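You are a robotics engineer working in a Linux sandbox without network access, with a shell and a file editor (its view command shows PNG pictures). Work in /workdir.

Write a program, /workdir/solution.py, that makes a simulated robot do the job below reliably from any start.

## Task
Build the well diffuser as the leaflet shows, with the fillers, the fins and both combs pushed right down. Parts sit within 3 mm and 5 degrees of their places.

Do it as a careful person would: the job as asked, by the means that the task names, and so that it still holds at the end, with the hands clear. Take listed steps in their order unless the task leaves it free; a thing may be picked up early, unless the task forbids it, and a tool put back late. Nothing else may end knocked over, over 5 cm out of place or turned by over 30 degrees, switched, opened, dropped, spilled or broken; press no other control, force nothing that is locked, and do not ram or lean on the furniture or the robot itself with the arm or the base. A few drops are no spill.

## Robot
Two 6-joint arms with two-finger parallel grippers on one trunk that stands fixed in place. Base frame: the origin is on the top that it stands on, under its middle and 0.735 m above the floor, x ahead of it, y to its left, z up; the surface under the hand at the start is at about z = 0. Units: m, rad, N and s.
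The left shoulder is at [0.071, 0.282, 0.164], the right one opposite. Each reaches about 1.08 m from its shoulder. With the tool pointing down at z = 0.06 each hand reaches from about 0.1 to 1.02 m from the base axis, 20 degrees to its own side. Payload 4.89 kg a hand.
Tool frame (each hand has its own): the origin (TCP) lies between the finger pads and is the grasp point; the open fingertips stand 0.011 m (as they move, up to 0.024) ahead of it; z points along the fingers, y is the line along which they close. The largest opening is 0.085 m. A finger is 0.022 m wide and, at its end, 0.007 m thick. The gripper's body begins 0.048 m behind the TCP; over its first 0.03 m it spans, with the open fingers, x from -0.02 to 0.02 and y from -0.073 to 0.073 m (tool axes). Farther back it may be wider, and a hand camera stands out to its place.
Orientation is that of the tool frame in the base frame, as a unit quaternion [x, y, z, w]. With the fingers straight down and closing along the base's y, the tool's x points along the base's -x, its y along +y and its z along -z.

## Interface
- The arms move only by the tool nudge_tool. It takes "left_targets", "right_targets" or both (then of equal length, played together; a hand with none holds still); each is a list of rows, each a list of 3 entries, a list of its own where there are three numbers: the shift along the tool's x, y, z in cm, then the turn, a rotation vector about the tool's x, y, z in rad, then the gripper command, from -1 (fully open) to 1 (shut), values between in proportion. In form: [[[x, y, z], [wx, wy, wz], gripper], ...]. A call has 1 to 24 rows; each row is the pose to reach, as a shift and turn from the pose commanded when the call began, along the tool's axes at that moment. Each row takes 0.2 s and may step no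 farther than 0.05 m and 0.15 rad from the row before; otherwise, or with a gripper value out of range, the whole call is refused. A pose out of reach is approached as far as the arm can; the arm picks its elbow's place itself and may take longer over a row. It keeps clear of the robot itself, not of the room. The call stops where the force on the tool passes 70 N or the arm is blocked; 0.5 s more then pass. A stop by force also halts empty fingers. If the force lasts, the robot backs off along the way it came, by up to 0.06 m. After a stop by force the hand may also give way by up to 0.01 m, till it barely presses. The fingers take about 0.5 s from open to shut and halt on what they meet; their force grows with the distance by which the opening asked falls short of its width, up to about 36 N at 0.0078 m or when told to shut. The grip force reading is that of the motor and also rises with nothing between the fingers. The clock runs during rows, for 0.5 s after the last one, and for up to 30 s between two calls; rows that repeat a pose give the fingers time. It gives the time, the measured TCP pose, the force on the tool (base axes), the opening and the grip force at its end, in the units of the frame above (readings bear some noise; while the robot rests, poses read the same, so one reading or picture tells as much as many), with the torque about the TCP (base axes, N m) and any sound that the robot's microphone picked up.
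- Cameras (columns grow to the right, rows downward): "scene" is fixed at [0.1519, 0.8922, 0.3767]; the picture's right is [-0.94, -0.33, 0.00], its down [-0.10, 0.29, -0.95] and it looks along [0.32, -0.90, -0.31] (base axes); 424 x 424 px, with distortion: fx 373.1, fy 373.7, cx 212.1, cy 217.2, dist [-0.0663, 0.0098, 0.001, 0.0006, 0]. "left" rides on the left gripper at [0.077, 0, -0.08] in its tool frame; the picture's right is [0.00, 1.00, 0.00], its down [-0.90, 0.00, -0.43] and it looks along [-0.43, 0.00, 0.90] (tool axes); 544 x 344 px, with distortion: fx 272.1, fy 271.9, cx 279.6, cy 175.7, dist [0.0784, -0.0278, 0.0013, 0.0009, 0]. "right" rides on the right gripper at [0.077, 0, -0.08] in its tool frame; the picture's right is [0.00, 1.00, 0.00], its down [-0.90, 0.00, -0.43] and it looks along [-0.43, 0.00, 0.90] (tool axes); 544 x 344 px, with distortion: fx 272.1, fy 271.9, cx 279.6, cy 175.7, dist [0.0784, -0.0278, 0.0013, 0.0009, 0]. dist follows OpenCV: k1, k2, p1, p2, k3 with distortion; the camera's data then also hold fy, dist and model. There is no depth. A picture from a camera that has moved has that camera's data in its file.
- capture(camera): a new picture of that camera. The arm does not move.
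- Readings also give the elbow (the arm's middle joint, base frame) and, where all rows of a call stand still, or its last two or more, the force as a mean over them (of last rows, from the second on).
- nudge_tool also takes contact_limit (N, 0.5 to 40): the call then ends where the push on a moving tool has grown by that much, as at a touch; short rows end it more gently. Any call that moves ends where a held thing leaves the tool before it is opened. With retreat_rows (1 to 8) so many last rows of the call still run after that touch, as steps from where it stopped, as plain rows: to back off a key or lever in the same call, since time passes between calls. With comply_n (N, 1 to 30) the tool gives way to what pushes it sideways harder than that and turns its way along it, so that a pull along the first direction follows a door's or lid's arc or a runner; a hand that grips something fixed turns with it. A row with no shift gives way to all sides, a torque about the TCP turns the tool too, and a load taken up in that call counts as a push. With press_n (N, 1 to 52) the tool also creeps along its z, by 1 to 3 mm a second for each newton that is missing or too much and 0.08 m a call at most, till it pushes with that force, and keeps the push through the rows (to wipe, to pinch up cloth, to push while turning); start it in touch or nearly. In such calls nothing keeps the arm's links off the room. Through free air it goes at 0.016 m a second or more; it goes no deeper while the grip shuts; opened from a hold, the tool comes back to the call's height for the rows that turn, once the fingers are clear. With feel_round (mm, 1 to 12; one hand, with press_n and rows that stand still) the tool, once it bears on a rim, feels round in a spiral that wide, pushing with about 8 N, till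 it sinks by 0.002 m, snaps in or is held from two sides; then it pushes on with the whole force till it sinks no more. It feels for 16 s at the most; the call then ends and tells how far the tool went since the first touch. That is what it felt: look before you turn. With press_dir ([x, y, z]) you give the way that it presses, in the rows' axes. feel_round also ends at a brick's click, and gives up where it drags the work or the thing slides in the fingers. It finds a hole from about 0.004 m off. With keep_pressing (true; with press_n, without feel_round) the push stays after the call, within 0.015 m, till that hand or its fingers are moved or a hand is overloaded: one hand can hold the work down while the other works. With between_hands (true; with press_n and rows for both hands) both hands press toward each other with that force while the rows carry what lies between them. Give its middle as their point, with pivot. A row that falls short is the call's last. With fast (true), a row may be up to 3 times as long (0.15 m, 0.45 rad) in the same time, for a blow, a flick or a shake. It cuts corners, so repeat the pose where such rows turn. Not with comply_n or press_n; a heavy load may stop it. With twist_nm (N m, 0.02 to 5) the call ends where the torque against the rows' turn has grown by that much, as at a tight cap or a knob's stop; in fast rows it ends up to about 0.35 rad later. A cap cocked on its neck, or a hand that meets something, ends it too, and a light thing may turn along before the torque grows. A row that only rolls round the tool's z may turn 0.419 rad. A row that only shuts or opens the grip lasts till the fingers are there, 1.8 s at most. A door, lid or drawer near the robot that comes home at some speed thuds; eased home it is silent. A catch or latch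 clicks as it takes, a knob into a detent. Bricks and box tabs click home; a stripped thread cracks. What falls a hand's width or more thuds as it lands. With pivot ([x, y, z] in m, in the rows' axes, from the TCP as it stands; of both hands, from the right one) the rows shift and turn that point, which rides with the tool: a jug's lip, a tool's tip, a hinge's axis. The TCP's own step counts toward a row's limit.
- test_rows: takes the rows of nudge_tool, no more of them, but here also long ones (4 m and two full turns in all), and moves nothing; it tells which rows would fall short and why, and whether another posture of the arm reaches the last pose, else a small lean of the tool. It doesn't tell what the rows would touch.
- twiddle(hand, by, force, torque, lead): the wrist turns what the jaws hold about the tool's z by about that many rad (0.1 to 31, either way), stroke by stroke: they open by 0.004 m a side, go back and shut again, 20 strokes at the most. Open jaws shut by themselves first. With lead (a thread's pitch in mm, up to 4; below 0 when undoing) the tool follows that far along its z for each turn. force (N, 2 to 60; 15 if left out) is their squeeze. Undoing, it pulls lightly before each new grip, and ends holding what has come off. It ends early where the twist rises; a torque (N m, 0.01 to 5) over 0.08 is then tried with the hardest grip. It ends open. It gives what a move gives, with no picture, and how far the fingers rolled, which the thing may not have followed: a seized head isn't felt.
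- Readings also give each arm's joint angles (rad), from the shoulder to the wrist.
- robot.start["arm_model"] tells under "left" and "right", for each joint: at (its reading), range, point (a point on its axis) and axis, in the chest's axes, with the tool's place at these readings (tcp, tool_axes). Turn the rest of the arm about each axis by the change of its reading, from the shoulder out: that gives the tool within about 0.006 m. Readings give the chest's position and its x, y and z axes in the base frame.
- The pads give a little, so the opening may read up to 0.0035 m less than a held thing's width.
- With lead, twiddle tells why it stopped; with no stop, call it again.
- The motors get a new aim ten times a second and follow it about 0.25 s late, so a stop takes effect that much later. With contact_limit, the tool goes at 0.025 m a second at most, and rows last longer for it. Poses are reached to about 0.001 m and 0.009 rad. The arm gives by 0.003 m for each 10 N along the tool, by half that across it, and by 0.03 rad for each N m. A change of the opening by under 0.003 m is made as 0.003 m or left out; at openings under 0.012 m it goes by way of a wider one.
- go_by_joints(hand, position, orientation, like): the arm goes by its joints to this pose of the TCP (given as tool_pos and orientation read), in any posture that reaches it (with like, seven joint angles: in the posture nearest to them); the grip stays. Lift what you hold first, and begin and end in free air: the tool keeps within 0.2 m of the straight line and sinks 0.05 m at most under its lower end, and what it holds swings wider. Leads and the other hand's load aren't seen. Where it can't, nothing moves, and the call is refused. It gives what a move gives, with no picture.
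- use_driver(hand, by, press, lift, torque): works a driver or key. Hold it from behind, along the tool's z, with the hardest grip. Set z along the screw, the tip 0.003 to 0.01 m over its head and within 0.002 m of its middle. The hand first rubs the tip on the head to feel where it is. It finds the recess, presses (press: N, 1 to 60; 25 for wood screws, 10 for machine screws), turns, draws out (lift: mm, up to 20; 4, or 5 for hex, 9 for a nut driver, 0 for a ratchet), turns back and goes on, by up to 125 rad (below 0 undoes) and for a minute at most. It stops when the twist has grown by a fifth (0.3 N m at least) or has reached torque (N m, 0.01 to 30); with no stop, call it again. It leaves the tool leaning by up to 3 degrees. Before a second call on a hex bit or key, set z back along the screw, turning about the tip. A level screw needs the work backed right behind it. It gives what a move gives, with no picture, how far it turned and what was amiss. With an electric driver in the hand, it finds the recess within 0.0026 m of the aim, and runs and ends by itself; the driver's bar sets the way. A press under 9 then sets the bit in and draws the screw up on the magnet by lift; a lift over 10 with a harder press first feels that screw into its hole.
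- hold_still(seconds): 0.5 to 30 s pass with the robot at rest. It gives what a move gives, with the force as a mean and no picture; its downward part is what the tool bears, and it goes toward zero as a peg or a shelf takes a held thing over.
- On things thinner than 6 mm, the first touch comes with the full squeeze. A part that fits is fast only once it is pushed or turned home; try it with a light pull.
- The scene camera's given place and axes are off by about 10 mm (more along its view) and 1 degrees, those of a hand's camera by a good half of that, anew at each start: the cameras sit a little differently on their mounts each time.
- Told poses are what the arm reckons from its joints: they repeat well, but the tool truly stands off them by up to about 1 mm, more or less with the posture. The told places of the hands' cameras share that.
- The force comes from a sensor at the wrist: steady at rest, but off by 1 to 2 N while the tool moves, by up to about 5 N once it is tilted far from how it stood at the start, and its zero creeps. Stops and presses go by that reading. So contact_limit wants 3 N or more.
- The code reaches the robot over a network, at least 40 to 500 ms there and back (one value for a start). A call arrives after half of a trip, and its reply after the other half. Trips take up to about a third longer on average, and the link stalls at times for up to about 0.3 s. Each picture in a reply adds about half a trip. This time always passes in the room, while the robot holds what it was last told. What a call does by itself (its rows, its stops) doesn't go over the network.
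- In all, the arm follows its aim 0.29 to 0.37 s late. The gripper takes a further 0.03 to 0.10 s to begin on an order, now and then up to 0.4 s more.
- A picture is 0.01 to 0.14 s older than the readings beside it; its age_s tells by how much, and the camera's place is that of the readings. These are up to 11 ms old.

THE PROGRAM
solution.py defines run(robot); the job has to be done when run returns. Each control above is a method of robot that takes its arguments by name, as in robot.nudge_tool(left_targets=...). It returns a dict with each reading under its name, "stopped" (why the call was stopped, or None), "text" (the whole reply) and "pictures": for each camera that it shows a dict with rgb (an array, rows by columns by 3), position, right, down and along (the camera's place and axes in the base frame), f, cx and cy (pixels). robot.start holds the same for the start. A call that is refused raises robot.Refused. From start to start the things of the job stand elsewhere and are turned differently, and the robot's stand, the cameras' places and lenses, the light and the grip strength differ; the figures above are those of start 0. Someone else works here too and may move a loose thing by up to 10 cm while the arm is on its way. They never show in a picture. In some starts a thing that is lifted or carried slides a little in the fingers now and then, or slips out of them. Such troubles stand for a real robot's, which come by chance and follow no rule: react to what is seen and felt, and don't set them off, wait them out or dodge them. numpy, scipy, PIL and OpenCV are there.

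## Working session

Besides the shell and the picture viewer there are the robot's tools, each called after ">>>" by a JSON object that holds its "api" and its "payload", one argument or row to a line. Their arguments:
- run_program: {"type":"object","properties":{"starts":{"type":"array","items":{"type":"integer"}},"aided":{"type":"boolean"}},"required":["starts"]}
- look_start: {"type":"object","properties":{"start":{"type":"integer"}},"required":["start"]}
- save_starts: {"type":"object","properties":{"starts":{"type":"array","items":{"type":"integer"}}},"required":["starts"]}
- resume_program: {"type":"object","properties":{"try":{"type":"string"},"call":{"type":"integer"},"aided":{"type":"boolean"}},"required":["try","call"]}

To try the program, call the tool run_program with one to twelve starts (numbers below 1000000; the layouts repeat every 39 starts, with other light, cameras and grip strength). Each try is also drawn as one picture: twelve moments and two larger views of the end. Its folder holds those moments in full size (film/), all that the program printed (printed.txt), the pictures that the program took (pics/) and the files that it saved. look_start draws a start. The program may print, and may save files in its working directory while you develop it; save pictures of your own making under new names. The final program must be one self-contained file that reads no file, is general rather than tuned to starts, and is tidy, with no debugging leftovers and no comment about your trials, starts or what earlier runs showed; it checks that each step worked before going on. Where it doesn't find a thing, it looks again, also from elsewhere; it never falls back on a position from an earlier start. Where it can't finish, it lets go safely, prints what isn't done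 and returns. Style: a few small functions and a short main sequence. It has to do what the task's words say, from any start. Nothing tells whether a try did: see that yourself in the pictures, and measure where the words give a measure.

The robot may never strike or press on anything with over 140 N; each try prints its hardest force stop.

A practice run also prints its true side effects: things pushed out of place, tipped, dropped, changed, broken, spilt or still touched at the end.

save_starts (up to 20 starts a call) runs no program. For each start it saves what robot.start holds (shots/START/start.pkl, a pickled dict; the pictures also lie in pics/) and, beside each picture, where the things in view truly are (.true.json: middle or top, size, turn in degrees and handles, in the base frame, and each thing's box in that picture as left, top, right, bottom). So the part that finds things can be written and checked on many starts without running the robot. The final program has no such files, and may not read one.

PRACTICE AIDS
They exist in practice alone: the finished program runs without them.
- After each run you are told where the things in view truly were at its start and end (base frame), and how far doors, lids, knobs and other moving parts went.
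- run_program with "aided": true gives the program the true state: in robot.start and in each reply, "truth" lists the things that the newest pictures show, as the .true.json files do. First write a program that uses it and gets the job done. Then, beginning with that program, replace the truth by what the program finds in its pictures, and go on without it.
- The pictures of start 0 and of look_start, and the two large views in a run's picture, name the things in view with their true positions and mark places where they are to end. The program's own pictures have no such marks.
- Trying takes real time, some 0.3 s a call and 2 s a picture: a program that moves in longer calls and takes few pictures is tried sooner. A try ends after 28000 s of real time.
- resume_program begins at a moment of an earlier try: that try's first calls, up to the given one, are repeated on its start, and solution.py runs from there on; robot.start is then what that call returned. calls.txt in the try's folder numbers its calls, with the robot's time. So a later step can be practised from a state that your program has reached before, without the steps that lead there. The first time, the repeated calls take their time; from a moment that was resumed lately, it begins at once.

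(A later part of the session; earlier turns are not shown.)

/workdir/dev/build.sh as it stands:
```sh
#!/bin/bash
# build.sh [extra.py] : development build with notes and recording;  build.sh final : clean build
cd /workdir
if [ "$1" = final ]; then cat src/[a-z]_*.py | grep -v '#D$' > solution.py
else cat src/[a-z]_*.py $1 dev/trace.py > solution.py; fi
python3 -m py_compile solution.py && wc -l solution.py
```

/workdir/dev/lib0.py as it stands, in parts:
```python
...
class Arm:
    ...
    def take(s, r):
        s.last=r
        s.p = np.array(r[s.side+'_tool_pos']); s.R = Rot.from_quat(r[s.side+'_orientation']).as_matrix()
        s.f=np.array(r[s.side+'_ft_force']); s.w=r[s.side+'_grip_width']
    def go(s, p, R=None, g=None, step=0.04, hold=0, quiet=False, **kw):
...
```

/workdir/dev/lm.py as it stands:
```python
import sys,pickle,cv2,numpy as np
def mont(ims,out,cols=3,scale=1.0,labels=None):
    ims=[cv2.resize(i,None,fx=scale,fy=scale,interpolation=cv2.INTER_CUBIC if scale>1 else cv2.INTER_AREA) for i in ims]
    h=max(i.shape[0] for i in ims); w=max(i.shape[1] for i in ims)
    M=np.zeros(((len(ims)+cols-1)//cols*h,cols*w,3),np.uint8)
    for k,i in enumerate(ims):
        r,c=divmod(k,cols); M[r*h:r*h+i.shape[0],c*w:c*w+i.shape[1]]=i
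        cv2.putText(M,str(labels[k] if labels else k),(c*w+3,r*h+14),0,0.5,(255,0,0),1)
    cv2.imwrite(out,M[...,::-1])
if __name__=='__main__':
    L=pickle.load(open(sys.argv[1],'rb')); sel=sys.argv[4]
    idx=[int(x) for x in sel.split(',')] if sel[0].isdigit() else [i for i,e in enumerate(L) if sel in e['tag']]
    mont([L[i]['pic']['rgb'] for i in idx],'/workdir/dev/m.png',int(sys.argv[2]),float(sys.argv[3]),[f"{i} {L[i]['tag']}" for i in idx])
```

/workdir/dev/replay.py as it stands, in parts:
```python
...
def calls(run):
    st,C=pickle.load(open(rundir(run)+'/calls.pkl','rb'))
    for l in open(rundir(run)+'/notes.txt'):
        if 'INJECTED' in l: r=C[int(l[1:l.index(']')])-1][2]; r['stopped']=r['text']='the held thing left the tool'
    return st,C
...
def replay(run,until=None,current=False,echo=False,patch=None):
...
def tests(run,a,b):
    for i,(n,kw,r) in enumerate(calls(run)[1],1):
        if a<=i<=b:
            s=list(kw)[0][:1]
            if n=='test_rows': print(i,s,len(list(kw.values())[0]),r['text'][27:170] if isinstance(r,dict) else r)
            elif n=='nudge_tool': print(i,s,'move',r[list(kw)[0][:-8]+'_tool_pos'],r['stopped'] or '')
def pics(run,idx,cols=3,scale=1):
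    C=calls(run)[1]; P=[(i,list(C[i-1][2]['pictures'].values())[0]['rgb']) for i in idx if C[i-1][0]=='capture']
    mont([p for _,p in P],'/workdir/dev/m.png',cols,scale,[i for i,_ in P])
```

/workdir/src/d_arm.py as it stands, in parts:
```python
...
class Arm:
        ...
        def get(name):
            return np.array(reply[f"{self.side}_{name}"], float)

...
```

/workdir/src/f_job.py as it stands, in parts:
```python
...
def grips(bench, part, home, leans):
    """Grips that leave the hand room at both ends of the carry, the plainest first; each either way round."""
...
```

View /workdir/dev/m.png

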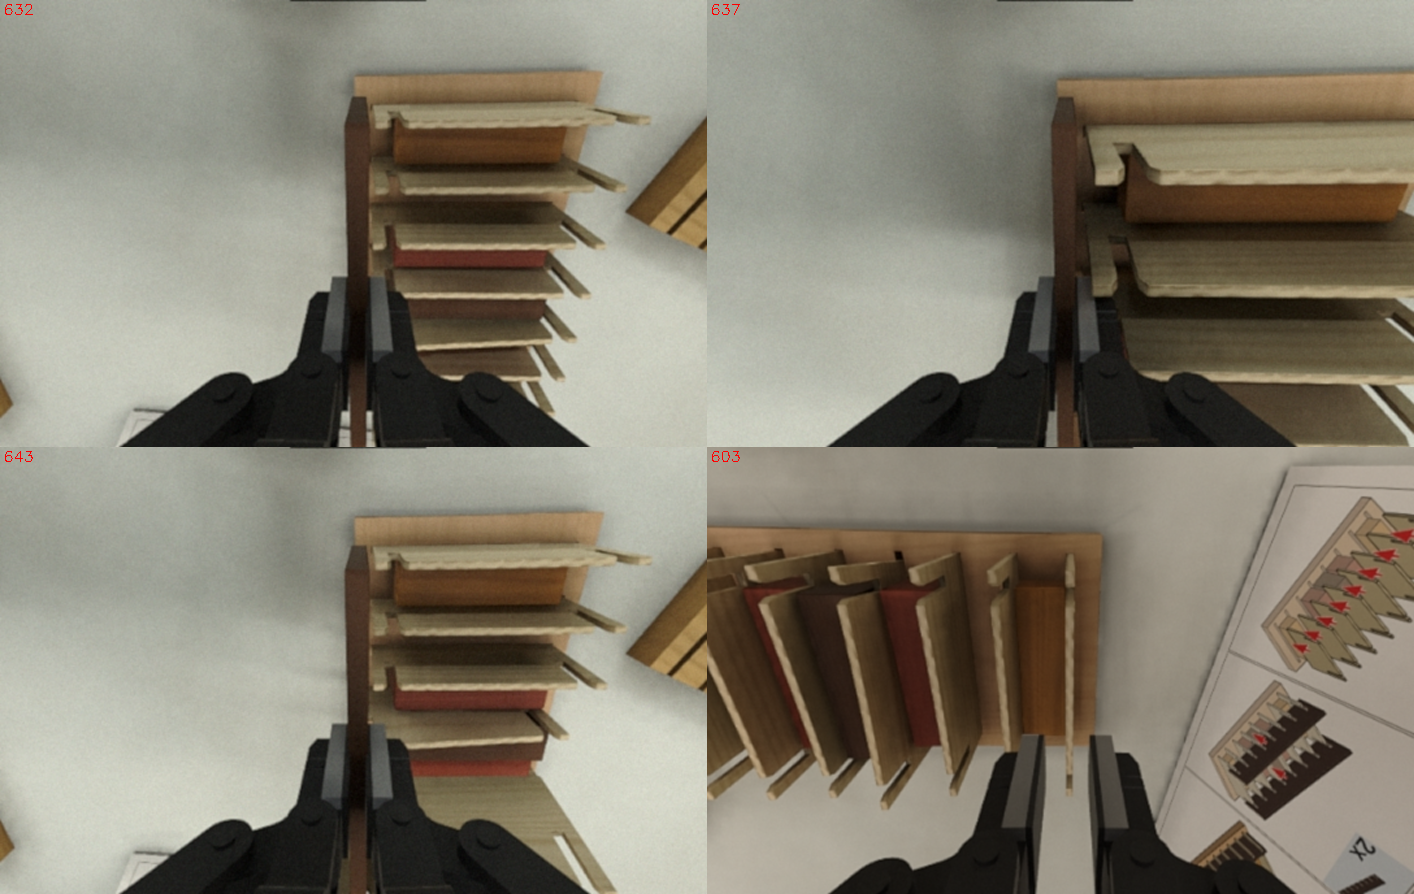

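```bash
cd /workdir/dev && python3 -c "
from replay import *
pics('058_start119',range(403,451),3,1.0)
C=calls('058_start119')[1]
for i in range(412,441): 
    n,k,r=C[i-1]
    if n=='nudge_tool': print(i,{a:b for a,b in k.items() if 'targets' not in a and a!='press_dir'},r['left_tool_pos'],r['left_orientation'],r['left_ft_force'],r['left_torque'],(r['stopped'] or '')[:30])
"
```

```text
412 {} [0.2688, 0.3562, 0.1822] [0.978, -0.208, 0.001, 0.002] [0.5, -0.6, -0.3] [0.08, 0.07, 0.01] 
413 {} [0.2679, 0.3569, 0.1225] [0.978, -0.208, 0.001, 0.002] [0.3, -0.9, 0.6] [0.13, 0.04, 0.01] 
414 {} [0.2689, 0.3574, 0.1226] [0.978, -0.208, 0.001, 0.002] [-0.5, -1.1, 0.6] [0.14, -0.06, 0.02] 
415 {} [0.2687, 0.3573, 0.1226] [0.978, -0.208, 0.001, 0.002] [-0.2, -1.3, 0.5] [0.18, -0.01, 0.02] 
416 {} [0.2686, 0.3573, 0.1213] [0.978, -0.208, 0.001, 0.002] [0.1, -1.1, -0.1] [0.13, 0.02, 0.03] 
417 {'contact_limit': 7} [0.2686, 0.3568, 0.0915] [0.978, -0.208, 0.001, 0.002] [-0.5, -1.1, 1.1] [0.15, -0.05, 0.0] 
418 {} [0.2687, 0.3568, 0.0915] [0.978, -0.208, 0.001, 0.002] [-0.5, -1.1, 1.5] [0.16, -0.07, 0.0] 
419 {} [0.2686, 0.3566, 0.1165] [0.978, -0.208, 0.001, 0.002] [0.7, -1.0, -0.4] [0.13, 0.1, 0.0] 
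422 {} [0.3049, 0.2145, 0.2007] [-0.112, 0.994, 0.001, 0.0] [0.3, -0.5, 0.4] [0.06, 0.07, 0.0] 
423 {} [0.2764, 0.157, 0.1799] [0.703, 0.711, 0.001, 0.0] [0.7, -0.1, 0.5] [0.01, 0.1, 0.01] 
425 {'contact_limit': 6} [0.2761, 0.1572, 0.1377] [0.703, 0.711, 0.001, 0.0] [0.4, -1.0, 1.2] [0.15, 0.01, 0.02] stopped in row 13 (left hand):
426 {'press_n': 12} [0.2768, 0.1571, 0.1375] [0.703, 0.711, 0.001, 0.0] [-0.6, 0.3, 11.0] [0.15, 0.11, 0.0] 
427 {} [0.277, 0.157, 0.1376] [0.703, 0.711, 0.001, 0.0] [0.0, -1.1, 3.7] [0.19, 0.06, 0.01] 
429 {} [0.2644, 0.1562, 0.1466] [0.706, 0.708, 0.014, -0.013] [1.6, -1.7, 0.4] [0.19, -0.01, 0.07] 
430 {'contact_limit': 10} [0.2659, 0.1559, 0.1071] [0.706, 0.708, 0.014, -0.015] [-0.2, -0.5, 0.7] [0.06, -0.02, 0.01] 
431 {'contact_limit': 12} [0.2654, 0.1561, 0.1046] [0.706, 0.708, 0.011, -0.012] [0.8, 0.4, 3.7] [-0.21, 0.03, 0.06] 
432 {'contact_limit': 12} [0.266, 0.1557, 0.0971] [0.706, 0.708, -0.002, 0.004] [1.0, 1.4, 3.7] [-0.21, 0.05, 0.04] 
433 {'contact_limit': 7} [0.2663, 0.1569, 0.0933] [0.706, 0.708, -0.002, 0.004] [0.3, 1.2, 5.1] [-0.17, 0.02, 0.05] 
434 {'press_n': 11} [0.2661, 0.1568, 0.0929] [0.705, 0.709, -0.001, 0.002] [0.8, 0.2, 10.1] [-0.18, 0.01, 0.03] 
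435 {} [0.2661, 0.1566, 0.0932] [0.705, 0.709, -0.001, 0.0] [0.8, -1.0, 2.7] [-0.09, -0.01, 0.06] 
436 {} [0.2661, 0.1567, 0.0924] [0.705, 0.709, 0.001, -0.001] [0.3, -1.5, 1.2] [0.19, 0.04, 0.01] 
437 {} [0.2661, 0.1567, 0.0923] [0.705, 0.709, 0.001, -0.001] [0.2, -1.2, 1.3] [0.15, 0.02, 0.01] 
438 {} [0.2661, 0.1567, 0.0923] [0.705, 0.709, 0.001, -0.001] [0.2, -1.3, 1.1] [0.17, 0.02, 0.02] 
439 {} [0.2657, 0.1556, 0.1823] [0.705, 0.709, 0.001, 0.0] [0.6, -0.4, 0.6] [0.07, 0.1, 0.0] 
```

View /workdir/dev/m.png

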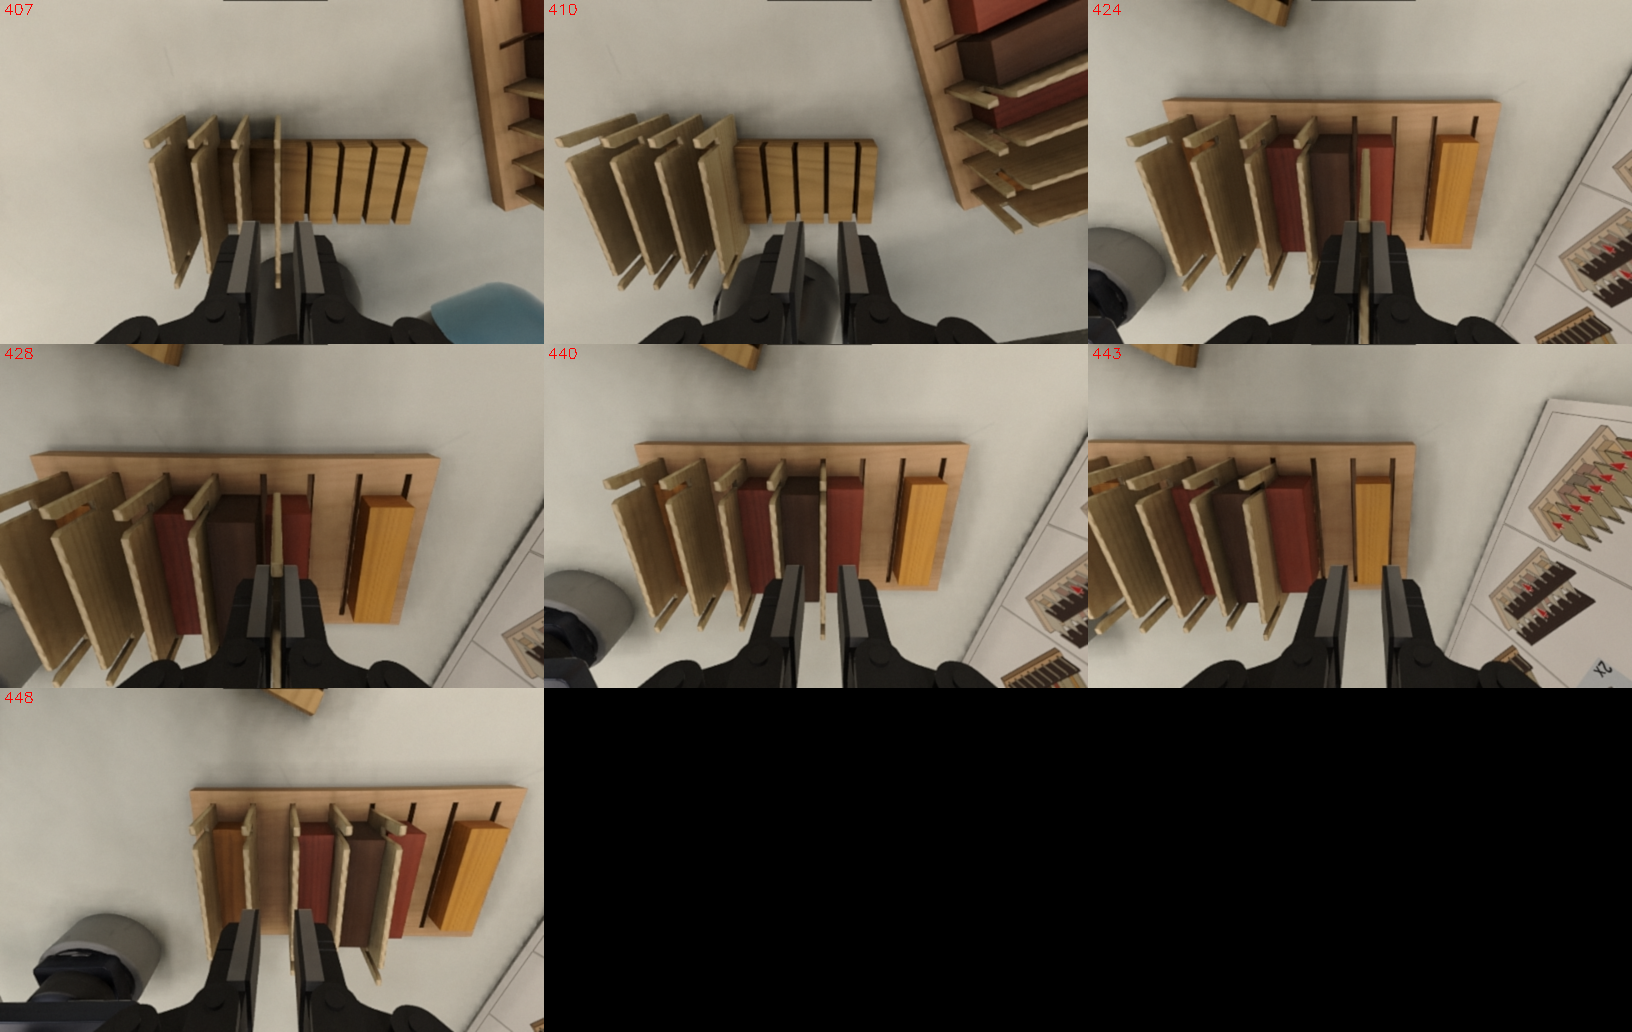

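```bash
cd /workdir/dev && cat resume.py; cat /tmp/x.py; echo ---; cat /tmp/y.py; cat n.sh; sed -n 400,406p ../runs/058_start119/calls.txt | cut -c1-200
```

```text
"""resume.py run call extra.py : build solution.py whose resumed(robot) gives the bench as it was at that call"""
import sys,subprocess
from replay import *
run,call,extra=sys.argv[1],int(sys.argv[2]),sys.argv[3]
ns=replay(run,until=call); b=ns['bench']
def pack(x):
    if isinstance(x,np.ndarray): return f'np.array({x.tolist()})'
    if isinstance(x,ns['Part']): return f'Part({x.kind!r},{pack(x.place)})'
    if isinstance(x,ns['Box']): return f'Box({pack(x.size)},{pack(x.place)})'
    if isinstance(x,(list,tuple)): return '['+','.join(map(pack,x))+']'
    if isinstance(x,dict): return '{'+','.join(f'{k!r}:{pack(v)}' for k,v in x.items())+'}'
    if isinstance(x,np.generic): return repr(x.item())
    return repr(x)
st=calls(run)[0]
src='\n\ndef resumed(robot):\n    start=robot.start; robot.start=dict(start,arm_model=%s)\n    bench=Bench(robot)\n'%pack({s:{'point':[list(st['arm_model'][s]['point'][0])]} for s in ('left','right')})
src+='    bench.__dict__.update(%s)\n'%pack({k:v for k,v in b.__dict__.items() if k!='arms'})
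for i,a in enumerate(b.arms): src+='    bench.arms[%d].__dict__.update(%s)\n'%(i,pack({k:v for k,v in a.__dict__.items() if k!='robot'}))
src+='    return bench\n'
open('/tmp/extra.py','w').write(src+open(extra).read())
subprocess.run(['/workdir/dev/build.sh','/tmp/extra.py'])


def run(robot):
    bench = resumed(robot)
    try:
        for kind, home in LEAFLET[len(bench.fitted):][:1]:
            install(bench, kind, home)
            bench.fitted.append(Part(kind, home))
    except Stuck as why:
        print("Not finished:", why)
    for arm in bench.arms:
        withdraw(bench, arm)
---


def run(robot):
    bench = resumed(robot)
    try:
        part, bench.stray = bench.stray, None
        bench.find_stray(part.kind, part.place[:3, 3], [])
        for kind, home in LEAFLET[len(bench.fitted):][:1]:
            install(bench, kind, home)
            bench.fitted.append(Part(kind, home))
    except Stuck as why:
        print("Not finished:", why)
    for arm in bench.arms:
        withdraw(bench, arm)
#!/bin/bash
# n.sh [run] : notes of a run (newest by default)
d=${1:-$(ls -d /workdir/runs/*/ | tail -1)}; [ -d "$d" ] || d=$(ls -d /workdir/runs/*$1 | tail -1); sed 's/  */ /g; s/\[ /[/g; s/ \]/]/g' $d/notes.txt | cut -c1-170
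400 663.5 s test_rows
401 663.8 s test_rows
402 664.2 s test_rows
403 664.6 s test_rows
404 664.9 s test_rows
405 670.1 s nudge_tool
406 674.5 s nudge_tool
```

```bash
cd /workdir/dev && python3 -c "
from replay import *
tests('058_start119',388,406)"; python3 resume.py 058_start119 393 /tmp/x.py
```

```text
389 l 3 
390 l move [0.3123, 0.1581, 0.1812] 
392 l 3 
393 l move [0.2323, 0.1571, 0.1815] 
394 l 13  row 4, 5, 6, 7, 8, 9, 10, 11, 12, 13 (row 4: the arm would meet the robot's body; short by 0.02 m and 0.035 rad; no clear posture reaches the 
395 l 18  row 9, 10, 11, 12, 13, 14, 15, 16, 17, 18 (row 9: the arm would meet the robot's body; short by 0.016 m and 0.0 rad; no clear posture reaches 
396 l 16  row 9, 12, 13, 14, 16 (row 9: the arm would meet the robot's body; short by 0.032 m and 0.0 rad; no clear posture reaches the last pose from h
397 l 21  row 14, 17, 18, 19, 21 (row 14: the arm would meet the robot's body; short by 0.032 m and 0.0 rad; no clear posture reaches the last pose from
398 l 13  row 6, 9, 10, 11, 13 (row 6: the arm would meet the robot's body; short by 0.046 m and 0.0 rad; no clear posture reaches the last pose from he
399 l 18  row 11, 14, 15, 16, 18 (row 11: the arm would meet the robot's body; short by 0.046 m and 0.0 rad; no clear posture reaches the last pose from
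400 l 16  row 7, 8, 9, 10, 11, 12, 13, 14, 15, 16 (row 7: the arm would meet the robot's body; short by 0.016 m and 0.07 rad; no clear posture reaches t
401 l 21  row 12, 13, 14, 15, 16, 17, 18, 19, 20, 21 (row 12: the arm would meet the robot's body; short by 0.014 m and 0.035 rad; no clear posture reac
402 l 16 
403 l 13 
404 l 8 
405 l move [0.3104, 0.2225, 0.2001] 
406 l move [0.269, 0.3563, 0.1825] 
1681 solution.py
```

>>> {"api": "resume_program", "payload": {
  "try": "058_start119",
  "call": 393,
  "aided": true
}}

```text
start 119: the program ran to its end; ended at 747 s after 53 calls; force stops 0; side effects: none; picture: runs/059_start119/film.png
truly, at the start (base frame, m): grooved backboard middle [0.25, 0.112, 0.016], turned -179.0 degrees; low well filler middle [0.132, -0.062, 0.012], turned 156.0 degrees; low well filler middle [0.105, -0.174, 0.012], turned -119.0 degrees; middling well filler middle [0.082, -0.272, 0.018], turned -69.0 degrees; middling well filler middle [0.253, -0.093, 0.018], turned 10.0 degrees; high well filler middle [0.357, -0.216, 0.024], turned -92.0 degrees; plywood fin middle [0.261, 0.452, 0.045], turned -24.0 degrees; plywood fin middle [0.25, 0.426, 0.045], turned -24.0 degrees; plywood fin middle [0.239, 0.401, 0.045], turned -24.0 degrees; plywood fin middle [0.227, 0.375, 0.045], turned -24.0 degrees; plywood fin middle [0.216, 0.35, 0.045], turned -24.0 degrees; plywood fin middle [0.205, 0.324, 0.045], turned -24.0 degrees; plywood fin middle [0.194, 0.298, 0.045], turned -24.0 degrees; plywood fin middle [0.182, 0.273, 0.045], turned -24.0 degrees; walnut comb middle [0.342, -0.321, 0.04], turned -3.0 degrees; walnut comb middle [0.341, -0.357, 0.04], turned -3.0 degrees
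truly, at the end (base frame, m): grooved backboard middle [0.251, 0.111, 0.016], turned -179.0 degrees; low well filler middle [0.148, 0.11, 0.03], turned -179.0 degrees; low well filler middle [0.353, 0.112, 0.03], turned 1.0 degrees; middling well filler middle [0.285, 0.112, 0.036], turned 1.0 degrees; middling well filler middle [0.216, 0.11, 0.036], turned 1.0 degrees; high well filler middle [0.25, 0.111, 0.042], turned 1.0 degrees; plywood fin middle [0.261, 0.452, 0.045], turned -24.0 degrees; plywood fin middle [0.268, 0.111, 0.045], turned 91.0 degrees; plywood fin middle [0.233, 0.111, 0.045], turned 91.0 degrees; plywood fin middle [0.2, 0.11, 0.045], turned 90.0 degrees; plywood fin middle [0.166, 0.11, 0.045], turned 91.0 degrees; plywood fin middle [0.132, 0.11, 0.045], turned 90.0 degrees; walnut comb middle [0.342, -0.321, 0.04], turned -3.0 degrees; walnut comb middle [0.341, -0.357, 0.04], turned -3.0 degrees; leaflet middle [0.453, -0.995, 0.133], turned -97.0 degrees; maple sample middle [0.239, -0.744, 0.008], turned -102.0 degrees
```

```bash
cd /workdir/dev && ./n.sh 059_start119 && python3 -c "
from replay import *
C=calls('059_start119')[1]
for i in range(1,len(C)+1): 
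    n,k,r=C[i-1]
    if n=='nudge_tool' and 'left_targets' in k: print(i,{a:b for a,b in k.items() if 'targets' not in a and a!='press_dir'},r['left_tool_pos'],r['left_orientation'],r['left_ft_force'],r['left_torque'],(r['stopped'] or '')[:30])
"
```

```text
[10] == fin left at [0.228 0.375 0.045] grip 0 [-0.046 0. 0.047] 1.22e-16
[19] part fin 0.638 0.899 [0.3 0.1 2.5] [1.2 -0.6] -1.27
[19] ends 0.941
[22] pinch True [-0.415 -0.356 0.01] [1. -0.7 1.3]
[23] gripped 0.0041
[29] board 0.81 outline 3 [0.065 -0.04] -0.106
[29] true in hand [0.791 0.603 0.477] tilt 0
[32] push 11.1 -> [-0.6 -0.2 4.1] [0.3 -0.2 -0.2]
[32] rested [0.459 -0.333 -0.337] [2.8 -0.8 -0.2] [-0.6 -0.2 4.1]
[33] board 0.807 outline 3 [-0.075 0.033] -0.0572
[33] true in hand [0.9 1. 0.] tilt 0
[37] fed True left 4.6
[38] lowered True off [-0.331 0.42 0.592] [0.5 -0.7 0.2]
[40] push 11 -> [0.7 -1.2 3.1] [-0.4 0. 0.1]
[40] pushed False off [0.169 0.22 -0.108] [0.7 -1.2 3.1]
[45] leans []
[45] board 0.802 outline 3 [0.179 0.014] -0.558
[50] seated -0.101 [-0. 1.5] fin 0.67 0.922
[50] ends 0.927
12 {} [0.3109, 0.2229, 0.2002] [-0.398, 0.917, -0.001, 0.002] [0.3, -1.1, 1.1] [0.15, 0.04, 0.0] 
13 {} [0.2689, 0.3558, 0.1826] [0.978, -0.21, 0.0, 0.003] [0.3, -0.8, 1.0] [0.1, 0.04, 0.02] 
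16 {} [0.2361, 0.2832, 0.1827] [0.978, -0.21, 0.0, 0.002] [0.7, -0.9, 0.6] [0.12, 0.14, -0.01] 
19 {} [0.2688, 0.3563, 0.1824] [0.978, -0.21, 0.001, 0.002] [0.3, -0.8, 0.2] [0.1, 0.07, 0.0] 
20 {} [0.2677, 0.3568, 0.1225] [0.978, -0.21, 0.0, 0.002] [0.8, -1.2, 0.9] [0.15, 0.11, 0.02] 
21 {} [0.2689, 0.3573, 0.1217] [0.978, -0.21, 0.0, 0.001] [0.3, -1.2, 0.6] [0.17, 0.06, 0.0] 
22 {'contact_limit': 7} [0.2685, 0.3573, 0.0918] [0.978, -0.21, 0.0, 0.002] [1.0, -0.7, 1.3] [0.07, 0.15, 0.02] 
23 {} [0.2686, 0.3573, 0.0918] [0.978, -0.209, 0.0, 0.002] [0.5, -1.0, 1.5] [0.1, 0.09, 0.03] 
24 {} [0.2687, 0.3571, 0.1166] [0.978, -0.21, 0.0, 0.002] [0.7, -0.1, -0.3] [0.02, 0.11, -0.02] 
27 {} [0.3047, 0.2146, 0.2016] [-0.112, 0.994, -0.001, 0.001] [0.8, -0.7, 0.3] [0.09, 0.13, 0.0] 
28 {} [0.2761, 0.1572, 0.1806] [0.704, 0.71, 0.0, 0.0] [0.4, -0.5, 1.0] [0.09, 0.06, 0.01] 
30 {'contact_limit': 6} [0.276, 0.1572, 0.138] [0.704, 0.71, 0.0, 0.0] [-0.4, -0.2, 1.7] [0.03, -0.07, 0.01] stopped in row 13 (left hand):
31 {'press_n': 12} [0.2765, 0.1571, 0.1378] [0.704, 0.71, 0.0, 0.0] [-1.0, 0.3, 11.1] [0.09, 0.01, 0.0] 
32 {} [0.2768, 0.1569, 0.1376] [0.704, 0.71, -0.001, -0.001] [-0.6, -0.2, 4.1] [0.04, -0.03, 0.02] 
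34 {} [0.2646, 0.1569, 0.1468] [0.703, 0.711, 0.015, -0.014] [1.8, -0.6, -0.2] [0.15, 0.08, 0.01] 
35 {'contact_limit': 10} [0.266, 0.1566, 0.1078] [0.704, 0.71, 0.014, -0.014] [0.8, -1.4, 1.0] [0.21, 0.12, 0.02] 
36 {'contact_limit': 12} [0.2657, 0.1565, 0.1037] [0.703, 0.711, 0.014, -0.014] [0.5, -0.8, 0.8] [0.1, 0.02, 0.04] 
37 {'contact_limit': 12} [0.2658, 0.1563, 0.0964] [0.704, 0.71, 0.002, -0.002] [0.5, 0.7, 1.3] [0.16, 0.06, 0.02] 
38 {'contact_limit': 7} [0.266, 0.1573, 0.0924] [0.704, 0.71, 0.001, -0.001] [0.5, -0.7, 0.2] [0.02, 0.08, 0.01] 
39 {'press_n': 11} [0.2669, 0.1571, 0.0916] [0.704, 0.71, 0.002, 0.0] [-0.4, 0.3, 11.1] [0.02, 0.04, 0.02] 
40 {} [0.2665, 0.1571, 0.0917] [0.704, 0.71, 0.002, 0.0] [0.7, -1.2, 3.1] [0.04, -0.01, 0.01] 
41 {} [0.2666, 0.1571, 0.0907] [0.704, 0.71, 0.002, 0.0] [-0.2, -0.4, 1.2] [0.04, -0.03, 0.0] 
42 {} [0.2666, 0.1571, 0.0907] [0.704, 0.71, 0.002, 0.0] [-0.1, -0.3, 1.1] [0.04, -0.02, 0.01] 
43 {} [0.2666, 0.1571, 0.0907] [0.704, 0.71, 0.002, 0.0] [-0.1, -0.3, 1.1] [0.02, -0.02, 0.0] 
44 {} [0.266, 0.1575, 0.1813] [0.704, 0.71, 0.002, 0.0] [0.2, -0.9, 0.3] [0.12, 0.03, -0.01] 
47 {} [0.3464, 0.1581, 0.1814] [0.704, 0.71, 0.001, 0.0] [0.2, -0.6, 0.2] [0.06, 0.03, 0.01] 
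50 {} [0.2662, 0.1577, 0.1814] [0.704, 0.71, 0.002, 0.0] [0.8, -1.5, 0.6] [0.21, 0.13, 0.01] 
52 {} [0.3721, 0.6836, 0.4042] [-0.415, 0.91, -0.002, 0.001] [0.5, -0.5, 0.5] [0.06, 0.06, 0.0] 
53 {} [0.3517, 0.8004, 0.4188] [-0.564, 0.826, 0.002, -0.002] [1.1, -1.0, 0.2] [0.13, 0.16, 0.0] 
```

```bash
cd /workdir/dev && cat > t36.py <<'EOF'
import glob,re,numpy as np,sys
np.set_printoptions(precision=2,suppress=True,linewidth=200)
def nums(s): return [float(x) for x in re.findall(r'-?\d+\.?\d*(?:e-?\d+)?',s[s.index(']')+1:])]
H={'fin':[],'comb':[]}; P={'fin':[],'comb':[]}; grips={}
for d in sorted(sum([glob.glob(f'/workdir/runs/{b}_*') for b in sys.argv[1:]],[])):
    L=[re.sub(' +',' ',l.strip()) for l in open(d+'/notes.txt')]; kind=None
    for a,l in zip(['']+L,L):
        if '==' in l:
            kind=l.split('== ')[1].split()[0]; g=nums(l); grips[kind,round(g[4],3)]=grips.get((kind,round(g[4],3)),0)+1
        if kind in H:
            if 'true in hand' in l and ('rested' in a or (kind=='fin' and 'board' in a and 'rested' in b)): H[kind].append(nums(l)[:3])
            if 'pushed' in l: P[kind].append(nums(l)[:3])
            if 'fed False' in l or 'felt' in l: print(d[-12:],kind,g[4],l)
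        b=a
print(grips)
for k in H:
    for name,A in (('hand',H[k]),('pushed',P[k])):
        A=np.array(A)
        if len(A): print(k,name,len(A),np.percentile(A,[0,2,16,50,84,98,100],axis=0).T,sep='\n')
EOF
ls ../runs | cut -c1-3 | uniq -c | tail -22 | tr '\n' ' '; python3 t36.py 048 049 058; for s in 120:690:712 121:785:806; do IFS=: read a b c <<< $s; awk -F'[][]' -v b=$b -v c=$c '$2>=b && $2<=c' ../runs/058_start$a/notes.txt | sed 's/  */ /g'; done
```

```text
     12 033       7 034      10 035      11 036       1 037       1 038       6 039       1 040       1 041       1 042       1 043       1 044       1 045       1 046       1 047      12 048      12 049       1 055       1 056       1 057      12 058       1 059 /048_start45 comb 0.068 [612] felt False off [-2. -0.1 -1. ] [2.2 0.7 0.8]
049_start101 comb 0.0 [571] felt False off [ 3.1 1.8 -0.7] [-0.5 -1.2 3.5]
049_start103 fin 0.016 [519] fed False left 9.6
058_start119 comb 0.068 [641] felt False off [-6.5 -0.1 25.6] [ 1.4 -0.1 1.2]
058_start120 fin 0.016 [334] fed False left 8.2
058_start120 comb 0.068 [706] felt False off [-6.2 0. 0.5] [-0.6 -0.5 -0.2]
058_start121 comb 0.068 [802] felt False off [-2.6 0.3 -0. ] [ 0.7 -0.3 1.5]
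{('low', 0.0): 67, ('middling', 0.0): 58, ('high', -0.0): 37, ('fin', -0.016): 116, ('fin', 0.016): 159, ('comb', 0.068): 33, ('low', 0.03): 5, ('middling', -0.03): 5, ('fin', 0.014): 5, ('comb', 0.0): 10, ('comb', -0.068): 29, ('low', 0.011): 1, ('middling', -0.041): 1, ('low', 0.016): 1, ('low', 0.036): 1, ('fin', 0.046): 1, ('low', 0.006): 1, ('middling', 0.036): 2, ('middling', -0.011): 1, ('low', -0.034): 2, ('middling', 0.041): 3, ('middling', 0.03): 3, ('middling', -0.036): 4, ('low', -0.03): 1, ('middling', 0.045): 1, ('fin', 0.034): 1, ('fin', -0.046): 7, ('low', -0.006): 1}
fin
hand
98
[[-2.1  -1.91 -1.15 -0.21  0.95  1.91  3.2 ]
 [-0.91 -0.85 -0.5   0.06  0.62  1.    1.3 ]
 [-0.01 -0.   -0.   -0.    0.    0.    0.  ]]
fin
pushed
283
[[-1.2  -0.81 -0.4   0.09  0.44  0.8   1.1 ]
 [-1.   -0.73 -0.33  0.05  0.5   0.89  1.3 ]
 [-0.78 -0.56 -0.16  0.    0.16  0.83  3.8 ]]
comb
hand
24
[[-2.4  -1.99 -1.1  -0.19  0.35  1.25  1.3 ]
 [-0.75 -0.71 -0.3   0.12  0.5   1.21  1.3 ]
 [-0.01 -0.01 -0.   -0.    0.    0.    0.  ]]
comb
pushed
68
[[-6.1  -2.4  -0.41 -0.    0.5   1.13  3.2 ]
 [-0.72 -0.71 -0.21  0.1   0.34  0.74  2.  ]
 [-1.   -0.61 -0.22 -0.06  0.1   0.35  0.5 ]]
[694] board 0.809 outline 6 [-0.344 0.189] 0.033
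[698] push 9 -> [-1.6 -2.2 7.8] [0. 0.1 0. ]
[698] rested [-1.8 0.4 0.1] [ 1.2 -1.3 -2.4] [-1.6 -2.2 7.8]
[704] lowered True off [-1.3 -0.1 32.5] [-0.4 -0.3 1.1]
[706] push 0.9 -> [-0.6 -0.5 -0.2] [0. 0.1 0. ]
[706] felt False off [-6.2 0. 0.5] [-0.6 -0.5 -0.2]
[708] push 10.4 -> [-0.8 -0.8 1.4] [-0.1 0. 0. ]
[708] pushed False off [-6.1 0.1 0.5] [-0.8 -0.8 1.4]
[711] leans []
[711] board 0.567 outline 7 [-1.9 0.6] 12.3
[785] gripped 0.0059
[790] board 0.868 outline 3 [ 0.349 -0.311] 1.83
[794] push 12 -> [-0.9 0. 2.8] [ 0.1 -0.7 0.1]
[794] rested [ 2.2 0.2 -0.2] [4.2 0.9 8.2] [-0.9 0. 2.8]
[800] lowered True off [-0.2 0.7 31.7] [ 0.2 -0.2 0.4]
[802] push 0.4 -> [ 0.7 -0.3 1.5] [0. 0.1 0. ]
[802] felt False off [-2.6 0.3 -0. ] [ 0.7 -0.3 1.5]
[804] push 10.2 -> [ 0.2 -0.5 -0.7] [ 0. -0.1 0.1]
[804] pushed False off [-2.6 0.3 -0. ] [ 0.2 -0.5 -0.7]
```

```bash
cd /workdir/dev && awk -F'[][]' '$2>=670' ../runs/058_start120/notes.txt | sed 's/  */ /g' | cut -c1-150; python3 -c "
from replay import *
pics('058_start120',range(690,720),2,1.3)
C=calls('058_start120')[1]
for i in range(690,712): 
    n,k,r=C[i-1]
    if n=='nudge_tool': print(i,{a:b for a,b in k.items() if 'targets' not in a and a!='press_dir'},r['right_tool_pos'],r['right_orientation'],r['right_ft_force'],r['right_torque'],(r['stopped'] or '')[:130])
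"
```

```text
[670] seated 0.237 [-0.599 0.421] fin 0.795 0.579
[670] ends 0.5
[675] == comb right at [ 0.349 -0.329 0.04 ] grip 0 [ 0.068 -0. 0.036] -1.22e-16
[683] part comb 0.736 0.829 [0.1 0.1 1.5] [-3.1 -3.2] -13.8
[683] ends 0.838
[688] pinch True [ 0.137 -0.053 0.062] [-0.1 0.1 0. ]
[689] gripped 0.0061
[694] board 0.809 outline 6 [-0.344 0.189] 0.033
[698] push 9 -> [-1.6 -2.2 7.8] [0. 0.1 0. ]
[698] rested [-1.8 0.4 0.1] [ 1.2 -1.3 -2.4] [-1.6 -2.2 7.8]
[704] lowered True off [-1.3 -0.1 32.5] [-0.4 -0.3 1.1]
[706] push 0.9 -> [-0.6 -0.5 -0.2] [0. 0.1 0. ]
[706] felt False off [-6.2 0. 0.5] [-0.6 -0.5 -0.2]
[708] push 10.4 -> [-0.8 -0.8 1.4] [-0.1 0. 0. ]
[708] pushed False off [-6.1 0.1 0.5] [-0.8 -0.8 1.4]
[711] leans []
[711] board 0.567 outline 7 [-1.9 0.6] 12.3
[716] seated -0.554 [-0.106 0.266] comb 0.707 0.895
[721] push 15 -> [-0.6 -1.4 5.1] [0.2 0. 0.1]
[727] push 15 -> [-0.9 -0.6 0.4] [-0.2 0. 0.1]
[728] pressed down [-0.765 -0.265]
[730] == comb right at [ 0.331 -0.361 0.04 ] grip 0 [ 0.068 -0. 0.036] -1.22e-16
[738] part comb 0.712 0.795 [0.1 0.1 1.2] [-2.4 -3. ] -14.4
[738] ends 0.734
[741] pinch True [ 0.563 0.01 -0.16 ] [-0.4 -0.3 -0.1]
[742] gripped 0.0061
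[747] board 0.523 outline 7 [0.475 0.985] 3.93
[749] board 0.881 outline 2 [0.3 6.6] 4.25
[752] board 0.867 outline 3 [0.101 0.085] -0.807
[756] push 12 -> [-0.7 -0.4 1.6] [0. 0. 0.]
[756] rested [-0.237 0.743 -0.175] [ 1.5 0.9 -2.3] [-0.7 -0.4 1.6]
[761] lowered True off [ 0.055 -0.106 0.898] [-0.6 -0.4 -0.2]
[763] push 11 -> [-0.8 0.3 1.3] [0. 0.1 0. ]
[763] pushed False off [ 0.155 -0.106 0.098] [-0.8 0.3 1.3]
[766] leans []
[766] board 0.849 outline 3 [0.357 0.229] 0.554
[771] seated -0.193 [0.443 0.479] comb 0.756 0.878
[776] push 15 -> [-0.4 -1.7 5.5] [0.1 0. 0.3]
[782] push 15 -> [-1.3 -0.9 3.5] [0. 0. 0.2]
[783] pressed down [-0.425 -0.625]
[790] board 0.874 outline 0 [0.299 0.076] -0.908
690 {} [0.2928, -0.2938, 0.1011] [0.255, 0.967, -0.002, 0.0] [0.0, -0.2, -1.2] [0.05, 0.05, -0.01] 
693 {} [0.252, 0.0266, 0.1793] [-0.68, 0.733, 0.001, 0.002] [-0.5, -0.1, -0.8] [-0.04, -0.06, 0.01] 
695 {'contact_limit': 6} [0.2517, 0.0267, 0.091] [-0.68, 0.733, 0.0, 0.002] [-0.3, -0.1, -0.5] [-0.02, -0.03, 0.02] 
696 {'contact_limit': 6} [0.2515, 0.0266, 0.0862] [-0.68, 0.733, -0.001, 0.002] [-0.2, -0.4, 1.0] [-0.07, -0.02, 0.01] stopped in row 2 (right hand): the force on the tool changed by as much as was asked; the commanded pose now lies on the row's lin
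697 {'press_n': 12} [0.2517, 0.0266, 0.0861] [-0.68, 0.733, 0.001, 0.002] [-1.0, -1.1, 9.0] [-0.19, 0.0, 0.01] 
698 {} [0.2517, 0.0267, 0.0861] [-0.68, 0.733, 0.001, 0.002] [-1.6, -2.2, 7.8] [-0.19, 0.09, -0.01] 
700 {} [0.2352, 0.0283, 0.1563] [-0.676, 0.737, 0.001, 0.005] [3.8, -0.2, 1.0] [0.14, -0.28, -0.33] 
701 {} [0.2347, 0.0287, 0.156] [-0.675, 0.738, 0.001, 0.006] [4.9, -0.3, 1.8] [0.2, -0.33, -0.4] 
702 {} [0.2343, 0.0282, 0.1556] [-0.679, 0.734, 0.003, 0.006] [5.0, -0.2, 2.3] [0.26, -0.39, -0.49] 
703 {} [0.2346, 0.0287, 0.156] [-0.679, 0.734, 0.001, 0.004] [4.9, -0.3, 3.0] [0.36, -0.51, -0.53] 
704 {'contact_limit': 7} [0.2327, 0.0281, 0.1186] [-0.684, 0.729, 0.004, -0.001] [-0.4, -0.3, 1.1] [0.29, -0.08, -0.02] stopped in row 21 (right hand): the force on the tool changed by as much as was asked; the commanded pose now lies on the row's li
705 {'press_n': 10, 'feel_round': 4} [0.2278, 0.0281, 0.0866] [-0.684, 0.729, -0.01, -0.019] [-0.6, -0.7, 0.9] [0.18, -0.04, 0.04] stopped in row 6 (right hand): it sank and bears again, or is held from two sides; the commanded pose is now the measured one
706 {} [0.2278, 0.0282, 0.0866] [-0.684, 0.729, -0.011, -0.019] [-0.6, -0.5, -0.2] [0.06, -0.05, 0.02] 
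707 {'press_n': 11} [0.228, 0.0283, 0.0866] [-0.685, 0.728, -0.011, -0.019] [-2.0, -3.4, 10.4] [0.32, -0.03, 0.04] 
708 {} [0.2279, 0.0283, 0.0866] [-0.684, 0.729, -0.01, -0.019] [-0.8, -0.8, 1.4] [-0.02, -0.03, 0.01] 
709 {} [0.228, 0.0283, 0.0865] [-0.685, 0.728, -0.011, -0.019] [-0.9, -0.3, 0.3] [0.05, -0.1, 0.03] 
710 {} [0.2279, 0.0279, 0.1762] [-0.685, 0.728, -0.011, -0.019] [-0.6, -0.5, -0.6] [0.06, -0.06, 0.0] 
```

View /workdir/dev/m.png

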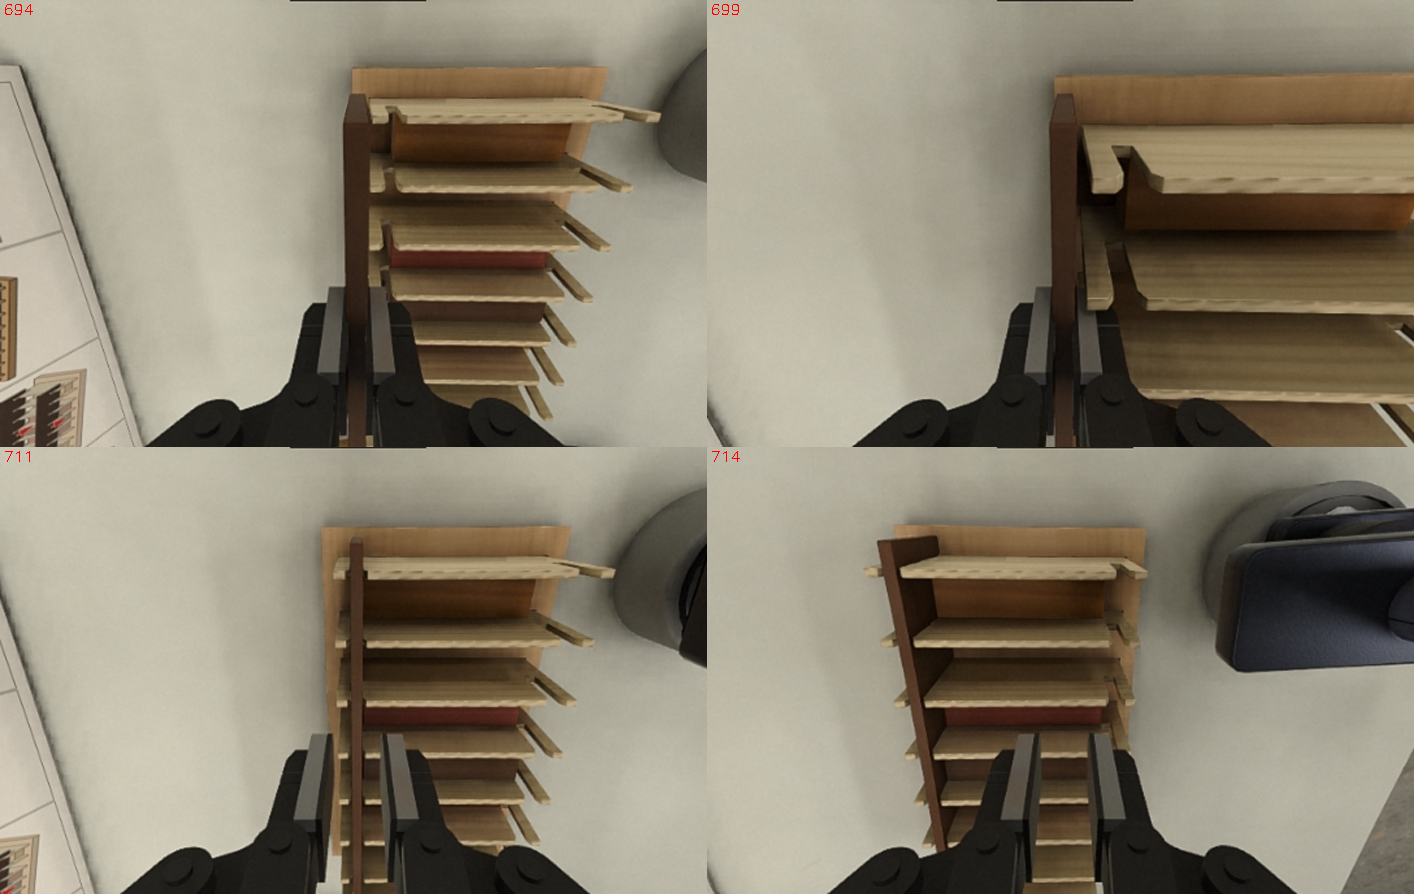

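```bash
cd /workdir/dev && cat > t37.py <<'EOF'
"""collect the inputs of seated() from recorded runs"""
from replay import *
out=[]
for run in sys.argv[2:]:
    rec=[]
    def patch(ns):
        S=ns['seated']
        def seated(above,beside,part,others):
            r=S(above,beside,part,others); rec.append((run,above.call,beside.call,above.mount,part.kind,part.place,[(getattr(b,'kind',None),b.size,b.place) for b in others],r)); return r
        ns['seated']=seated
    replay(run,patch=patch); C=calls(run)[1]
    for r in rec:
        P=[list(C[i-1][2]['pictures'].values())[0] for i in r[1:3]]
        out.append((r,P))
    print(run,len(rec),flush=True)
pickle.dump(out,open(sys.argv[1],'wb'))
EOF
(time python3 t37.py /tmp/seat1.pkl 058_start119 058_start120 058_start112 058_start115 058_start122 &  time python3 t37.py /tmp/seat2.pkl 058_start116 058_start114 049_start108 049_start103 058_start121 ; wait) 2>&1 | grep -v '^$'
```

```text
Still running in the background as job /tmp/bash_jobs.1000/faced32721ab (pid 13213).
```

```bash
cd /workdir/dev && cat /tmp/bash_jobs.1000/faced32721ab/stdout; cat sub.py; top -bn1 | head -12
```

```text
def sub(f,a,b):
    f='/workdir/src/'+f if '/' not in f else f
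    s=open(f).read(); assert s.count(a)==1,(f,a,s.count(a)); open(f,'w').write(s.replace(a,b))
def swap(f,start,end,b):
    """replace from the line that starts with start up to (not including) end"""
    f='/workdir/src/'+f
    s=open(f).read(); assert s.count(start)==1,(start,s.count(start)); i=s.index(start); j=s.index(end,i+len(start)) if end else len(s)
    open(f,'w').write(s[:i]+b+s[j:])
top - 08:49:46 up  9:46,  0 users,  load average: 6.05, 5.15, 3.29
Tasks: 84 total, 1 running, 82 sleep, 1 d-sleep, 0 stopped, 0 zombie
%Cpu(s): 25.6 us,  9.3 sy,  0.0 ni, 34.9 id, 20.9 wa,  0.0 hi,  0.0 si,  9.3 st 
MiB Mem :   3984.7 total,   1858.3 free,   2169.6 used,    161.7 buff/cache     
MiB Swap:      0.0 total,      0.0 free,      0.0 used.   1815.1 avail Mem 

  PID USER      PR  NI    VIRT    RES    SHR S  %CPU  %MEM     TIME+ COMMAND
13220 agent     20   0 2446476   1.8g  16872 D  57.8  46.7   4:58.95 python3.13
    1 root      10 -10   66396  14220  10076 S   0.0   0.3   4:19.84 process_a+
    2 root      20   0       0      0      0 S   0.0   0.0   0:00.01 kthreadd
    3 root      20   0       0      0      0 S   0.0   0.0   0:00.00 pool_work+
    4 root       0 -20       0      0      0 I   0.0   0.0   0:00.00 kworker/R+
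```

```bash
kill -- -$(cat /tmp/bash_jobs.1000/faced32721ab/pid) 2>/dev/null; sleep 1; cd /workdir/dev && mkdir -p seat && cat > t37.py <<'EOF'
"""collect the inputs of seated() and sight_board() from one recorded run"""
from replay import *
run=sys.argv[1]; rec=[]; brd=[]
class Null(dict):
    def __setitem__(s,k,v): pass
def boxes(B): return [(getattr(b,'kind',None),b.size,b.place) for b in B]
def patch(ns):
    S=ns['seated']; ns['views']=Null()
    def seated(above,beside,part,others):
        r=S(above,beside,part,others); rec.append(dict(run=run,calls=(above.call,beside.call),mount=above.mount,kind=part.kind,place=part.place,others=boxes(others),ok=r)); return r
    ns['seated']=seated
    B=ns['Bench'].sight_board
    def sight_board(s,view,hidden=()):
        d=dict(run=run,calls=(view.call,),mount=view.mount,before=s.board,fitted=boxes(s.fitted),hidden=boxes(hidden)); d['ok']=B(s,view,hidden); d['after']=s.board; brd.append(d); return d['ok']
    ns['Bench'].sight_board=sight_board
replay(run,patch=patch); C=calls(run)[1]
for r in rec+brd:
    r['pics']=[]
    for i in r['calls']:
        side,p=list(C[i-1][2]['pictures'].items())[0]
        w=next(c[2][side+'_grip_width'] for c in C[i-1::-1] if isinstance(c[2],dict) and side+'_grip_width' in c[2])
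        r['pics'].append((p,w))
pickle.dump((rec,brd),open(f'seat/{run}.pkl','wb')); print(run,len(rec),len(brd),flush=True)
EOF
export OMP_NUM_THREADS=1 OPENBLAS_NUM_THREADS=1; time (printf '%s\n' 058_start119 058_start120 058_start112 058_start115 058_start122 058_start116 049_start108 049_start103 | timeout 560 xargs -P2 -n1 python3 t37.py)
```

```text
Not finished: a comb does not go in. Still to go in: comb, comb
058_start119 9 39
058_start120 10 45
058_start112 10 41
058_start115 10 39
058_start122 10 39
058_start116 10 39
049_start108 10 39
049_start103 10 41
real	2m22.237s
user	4m3.917s
sys	0m3.897s
```

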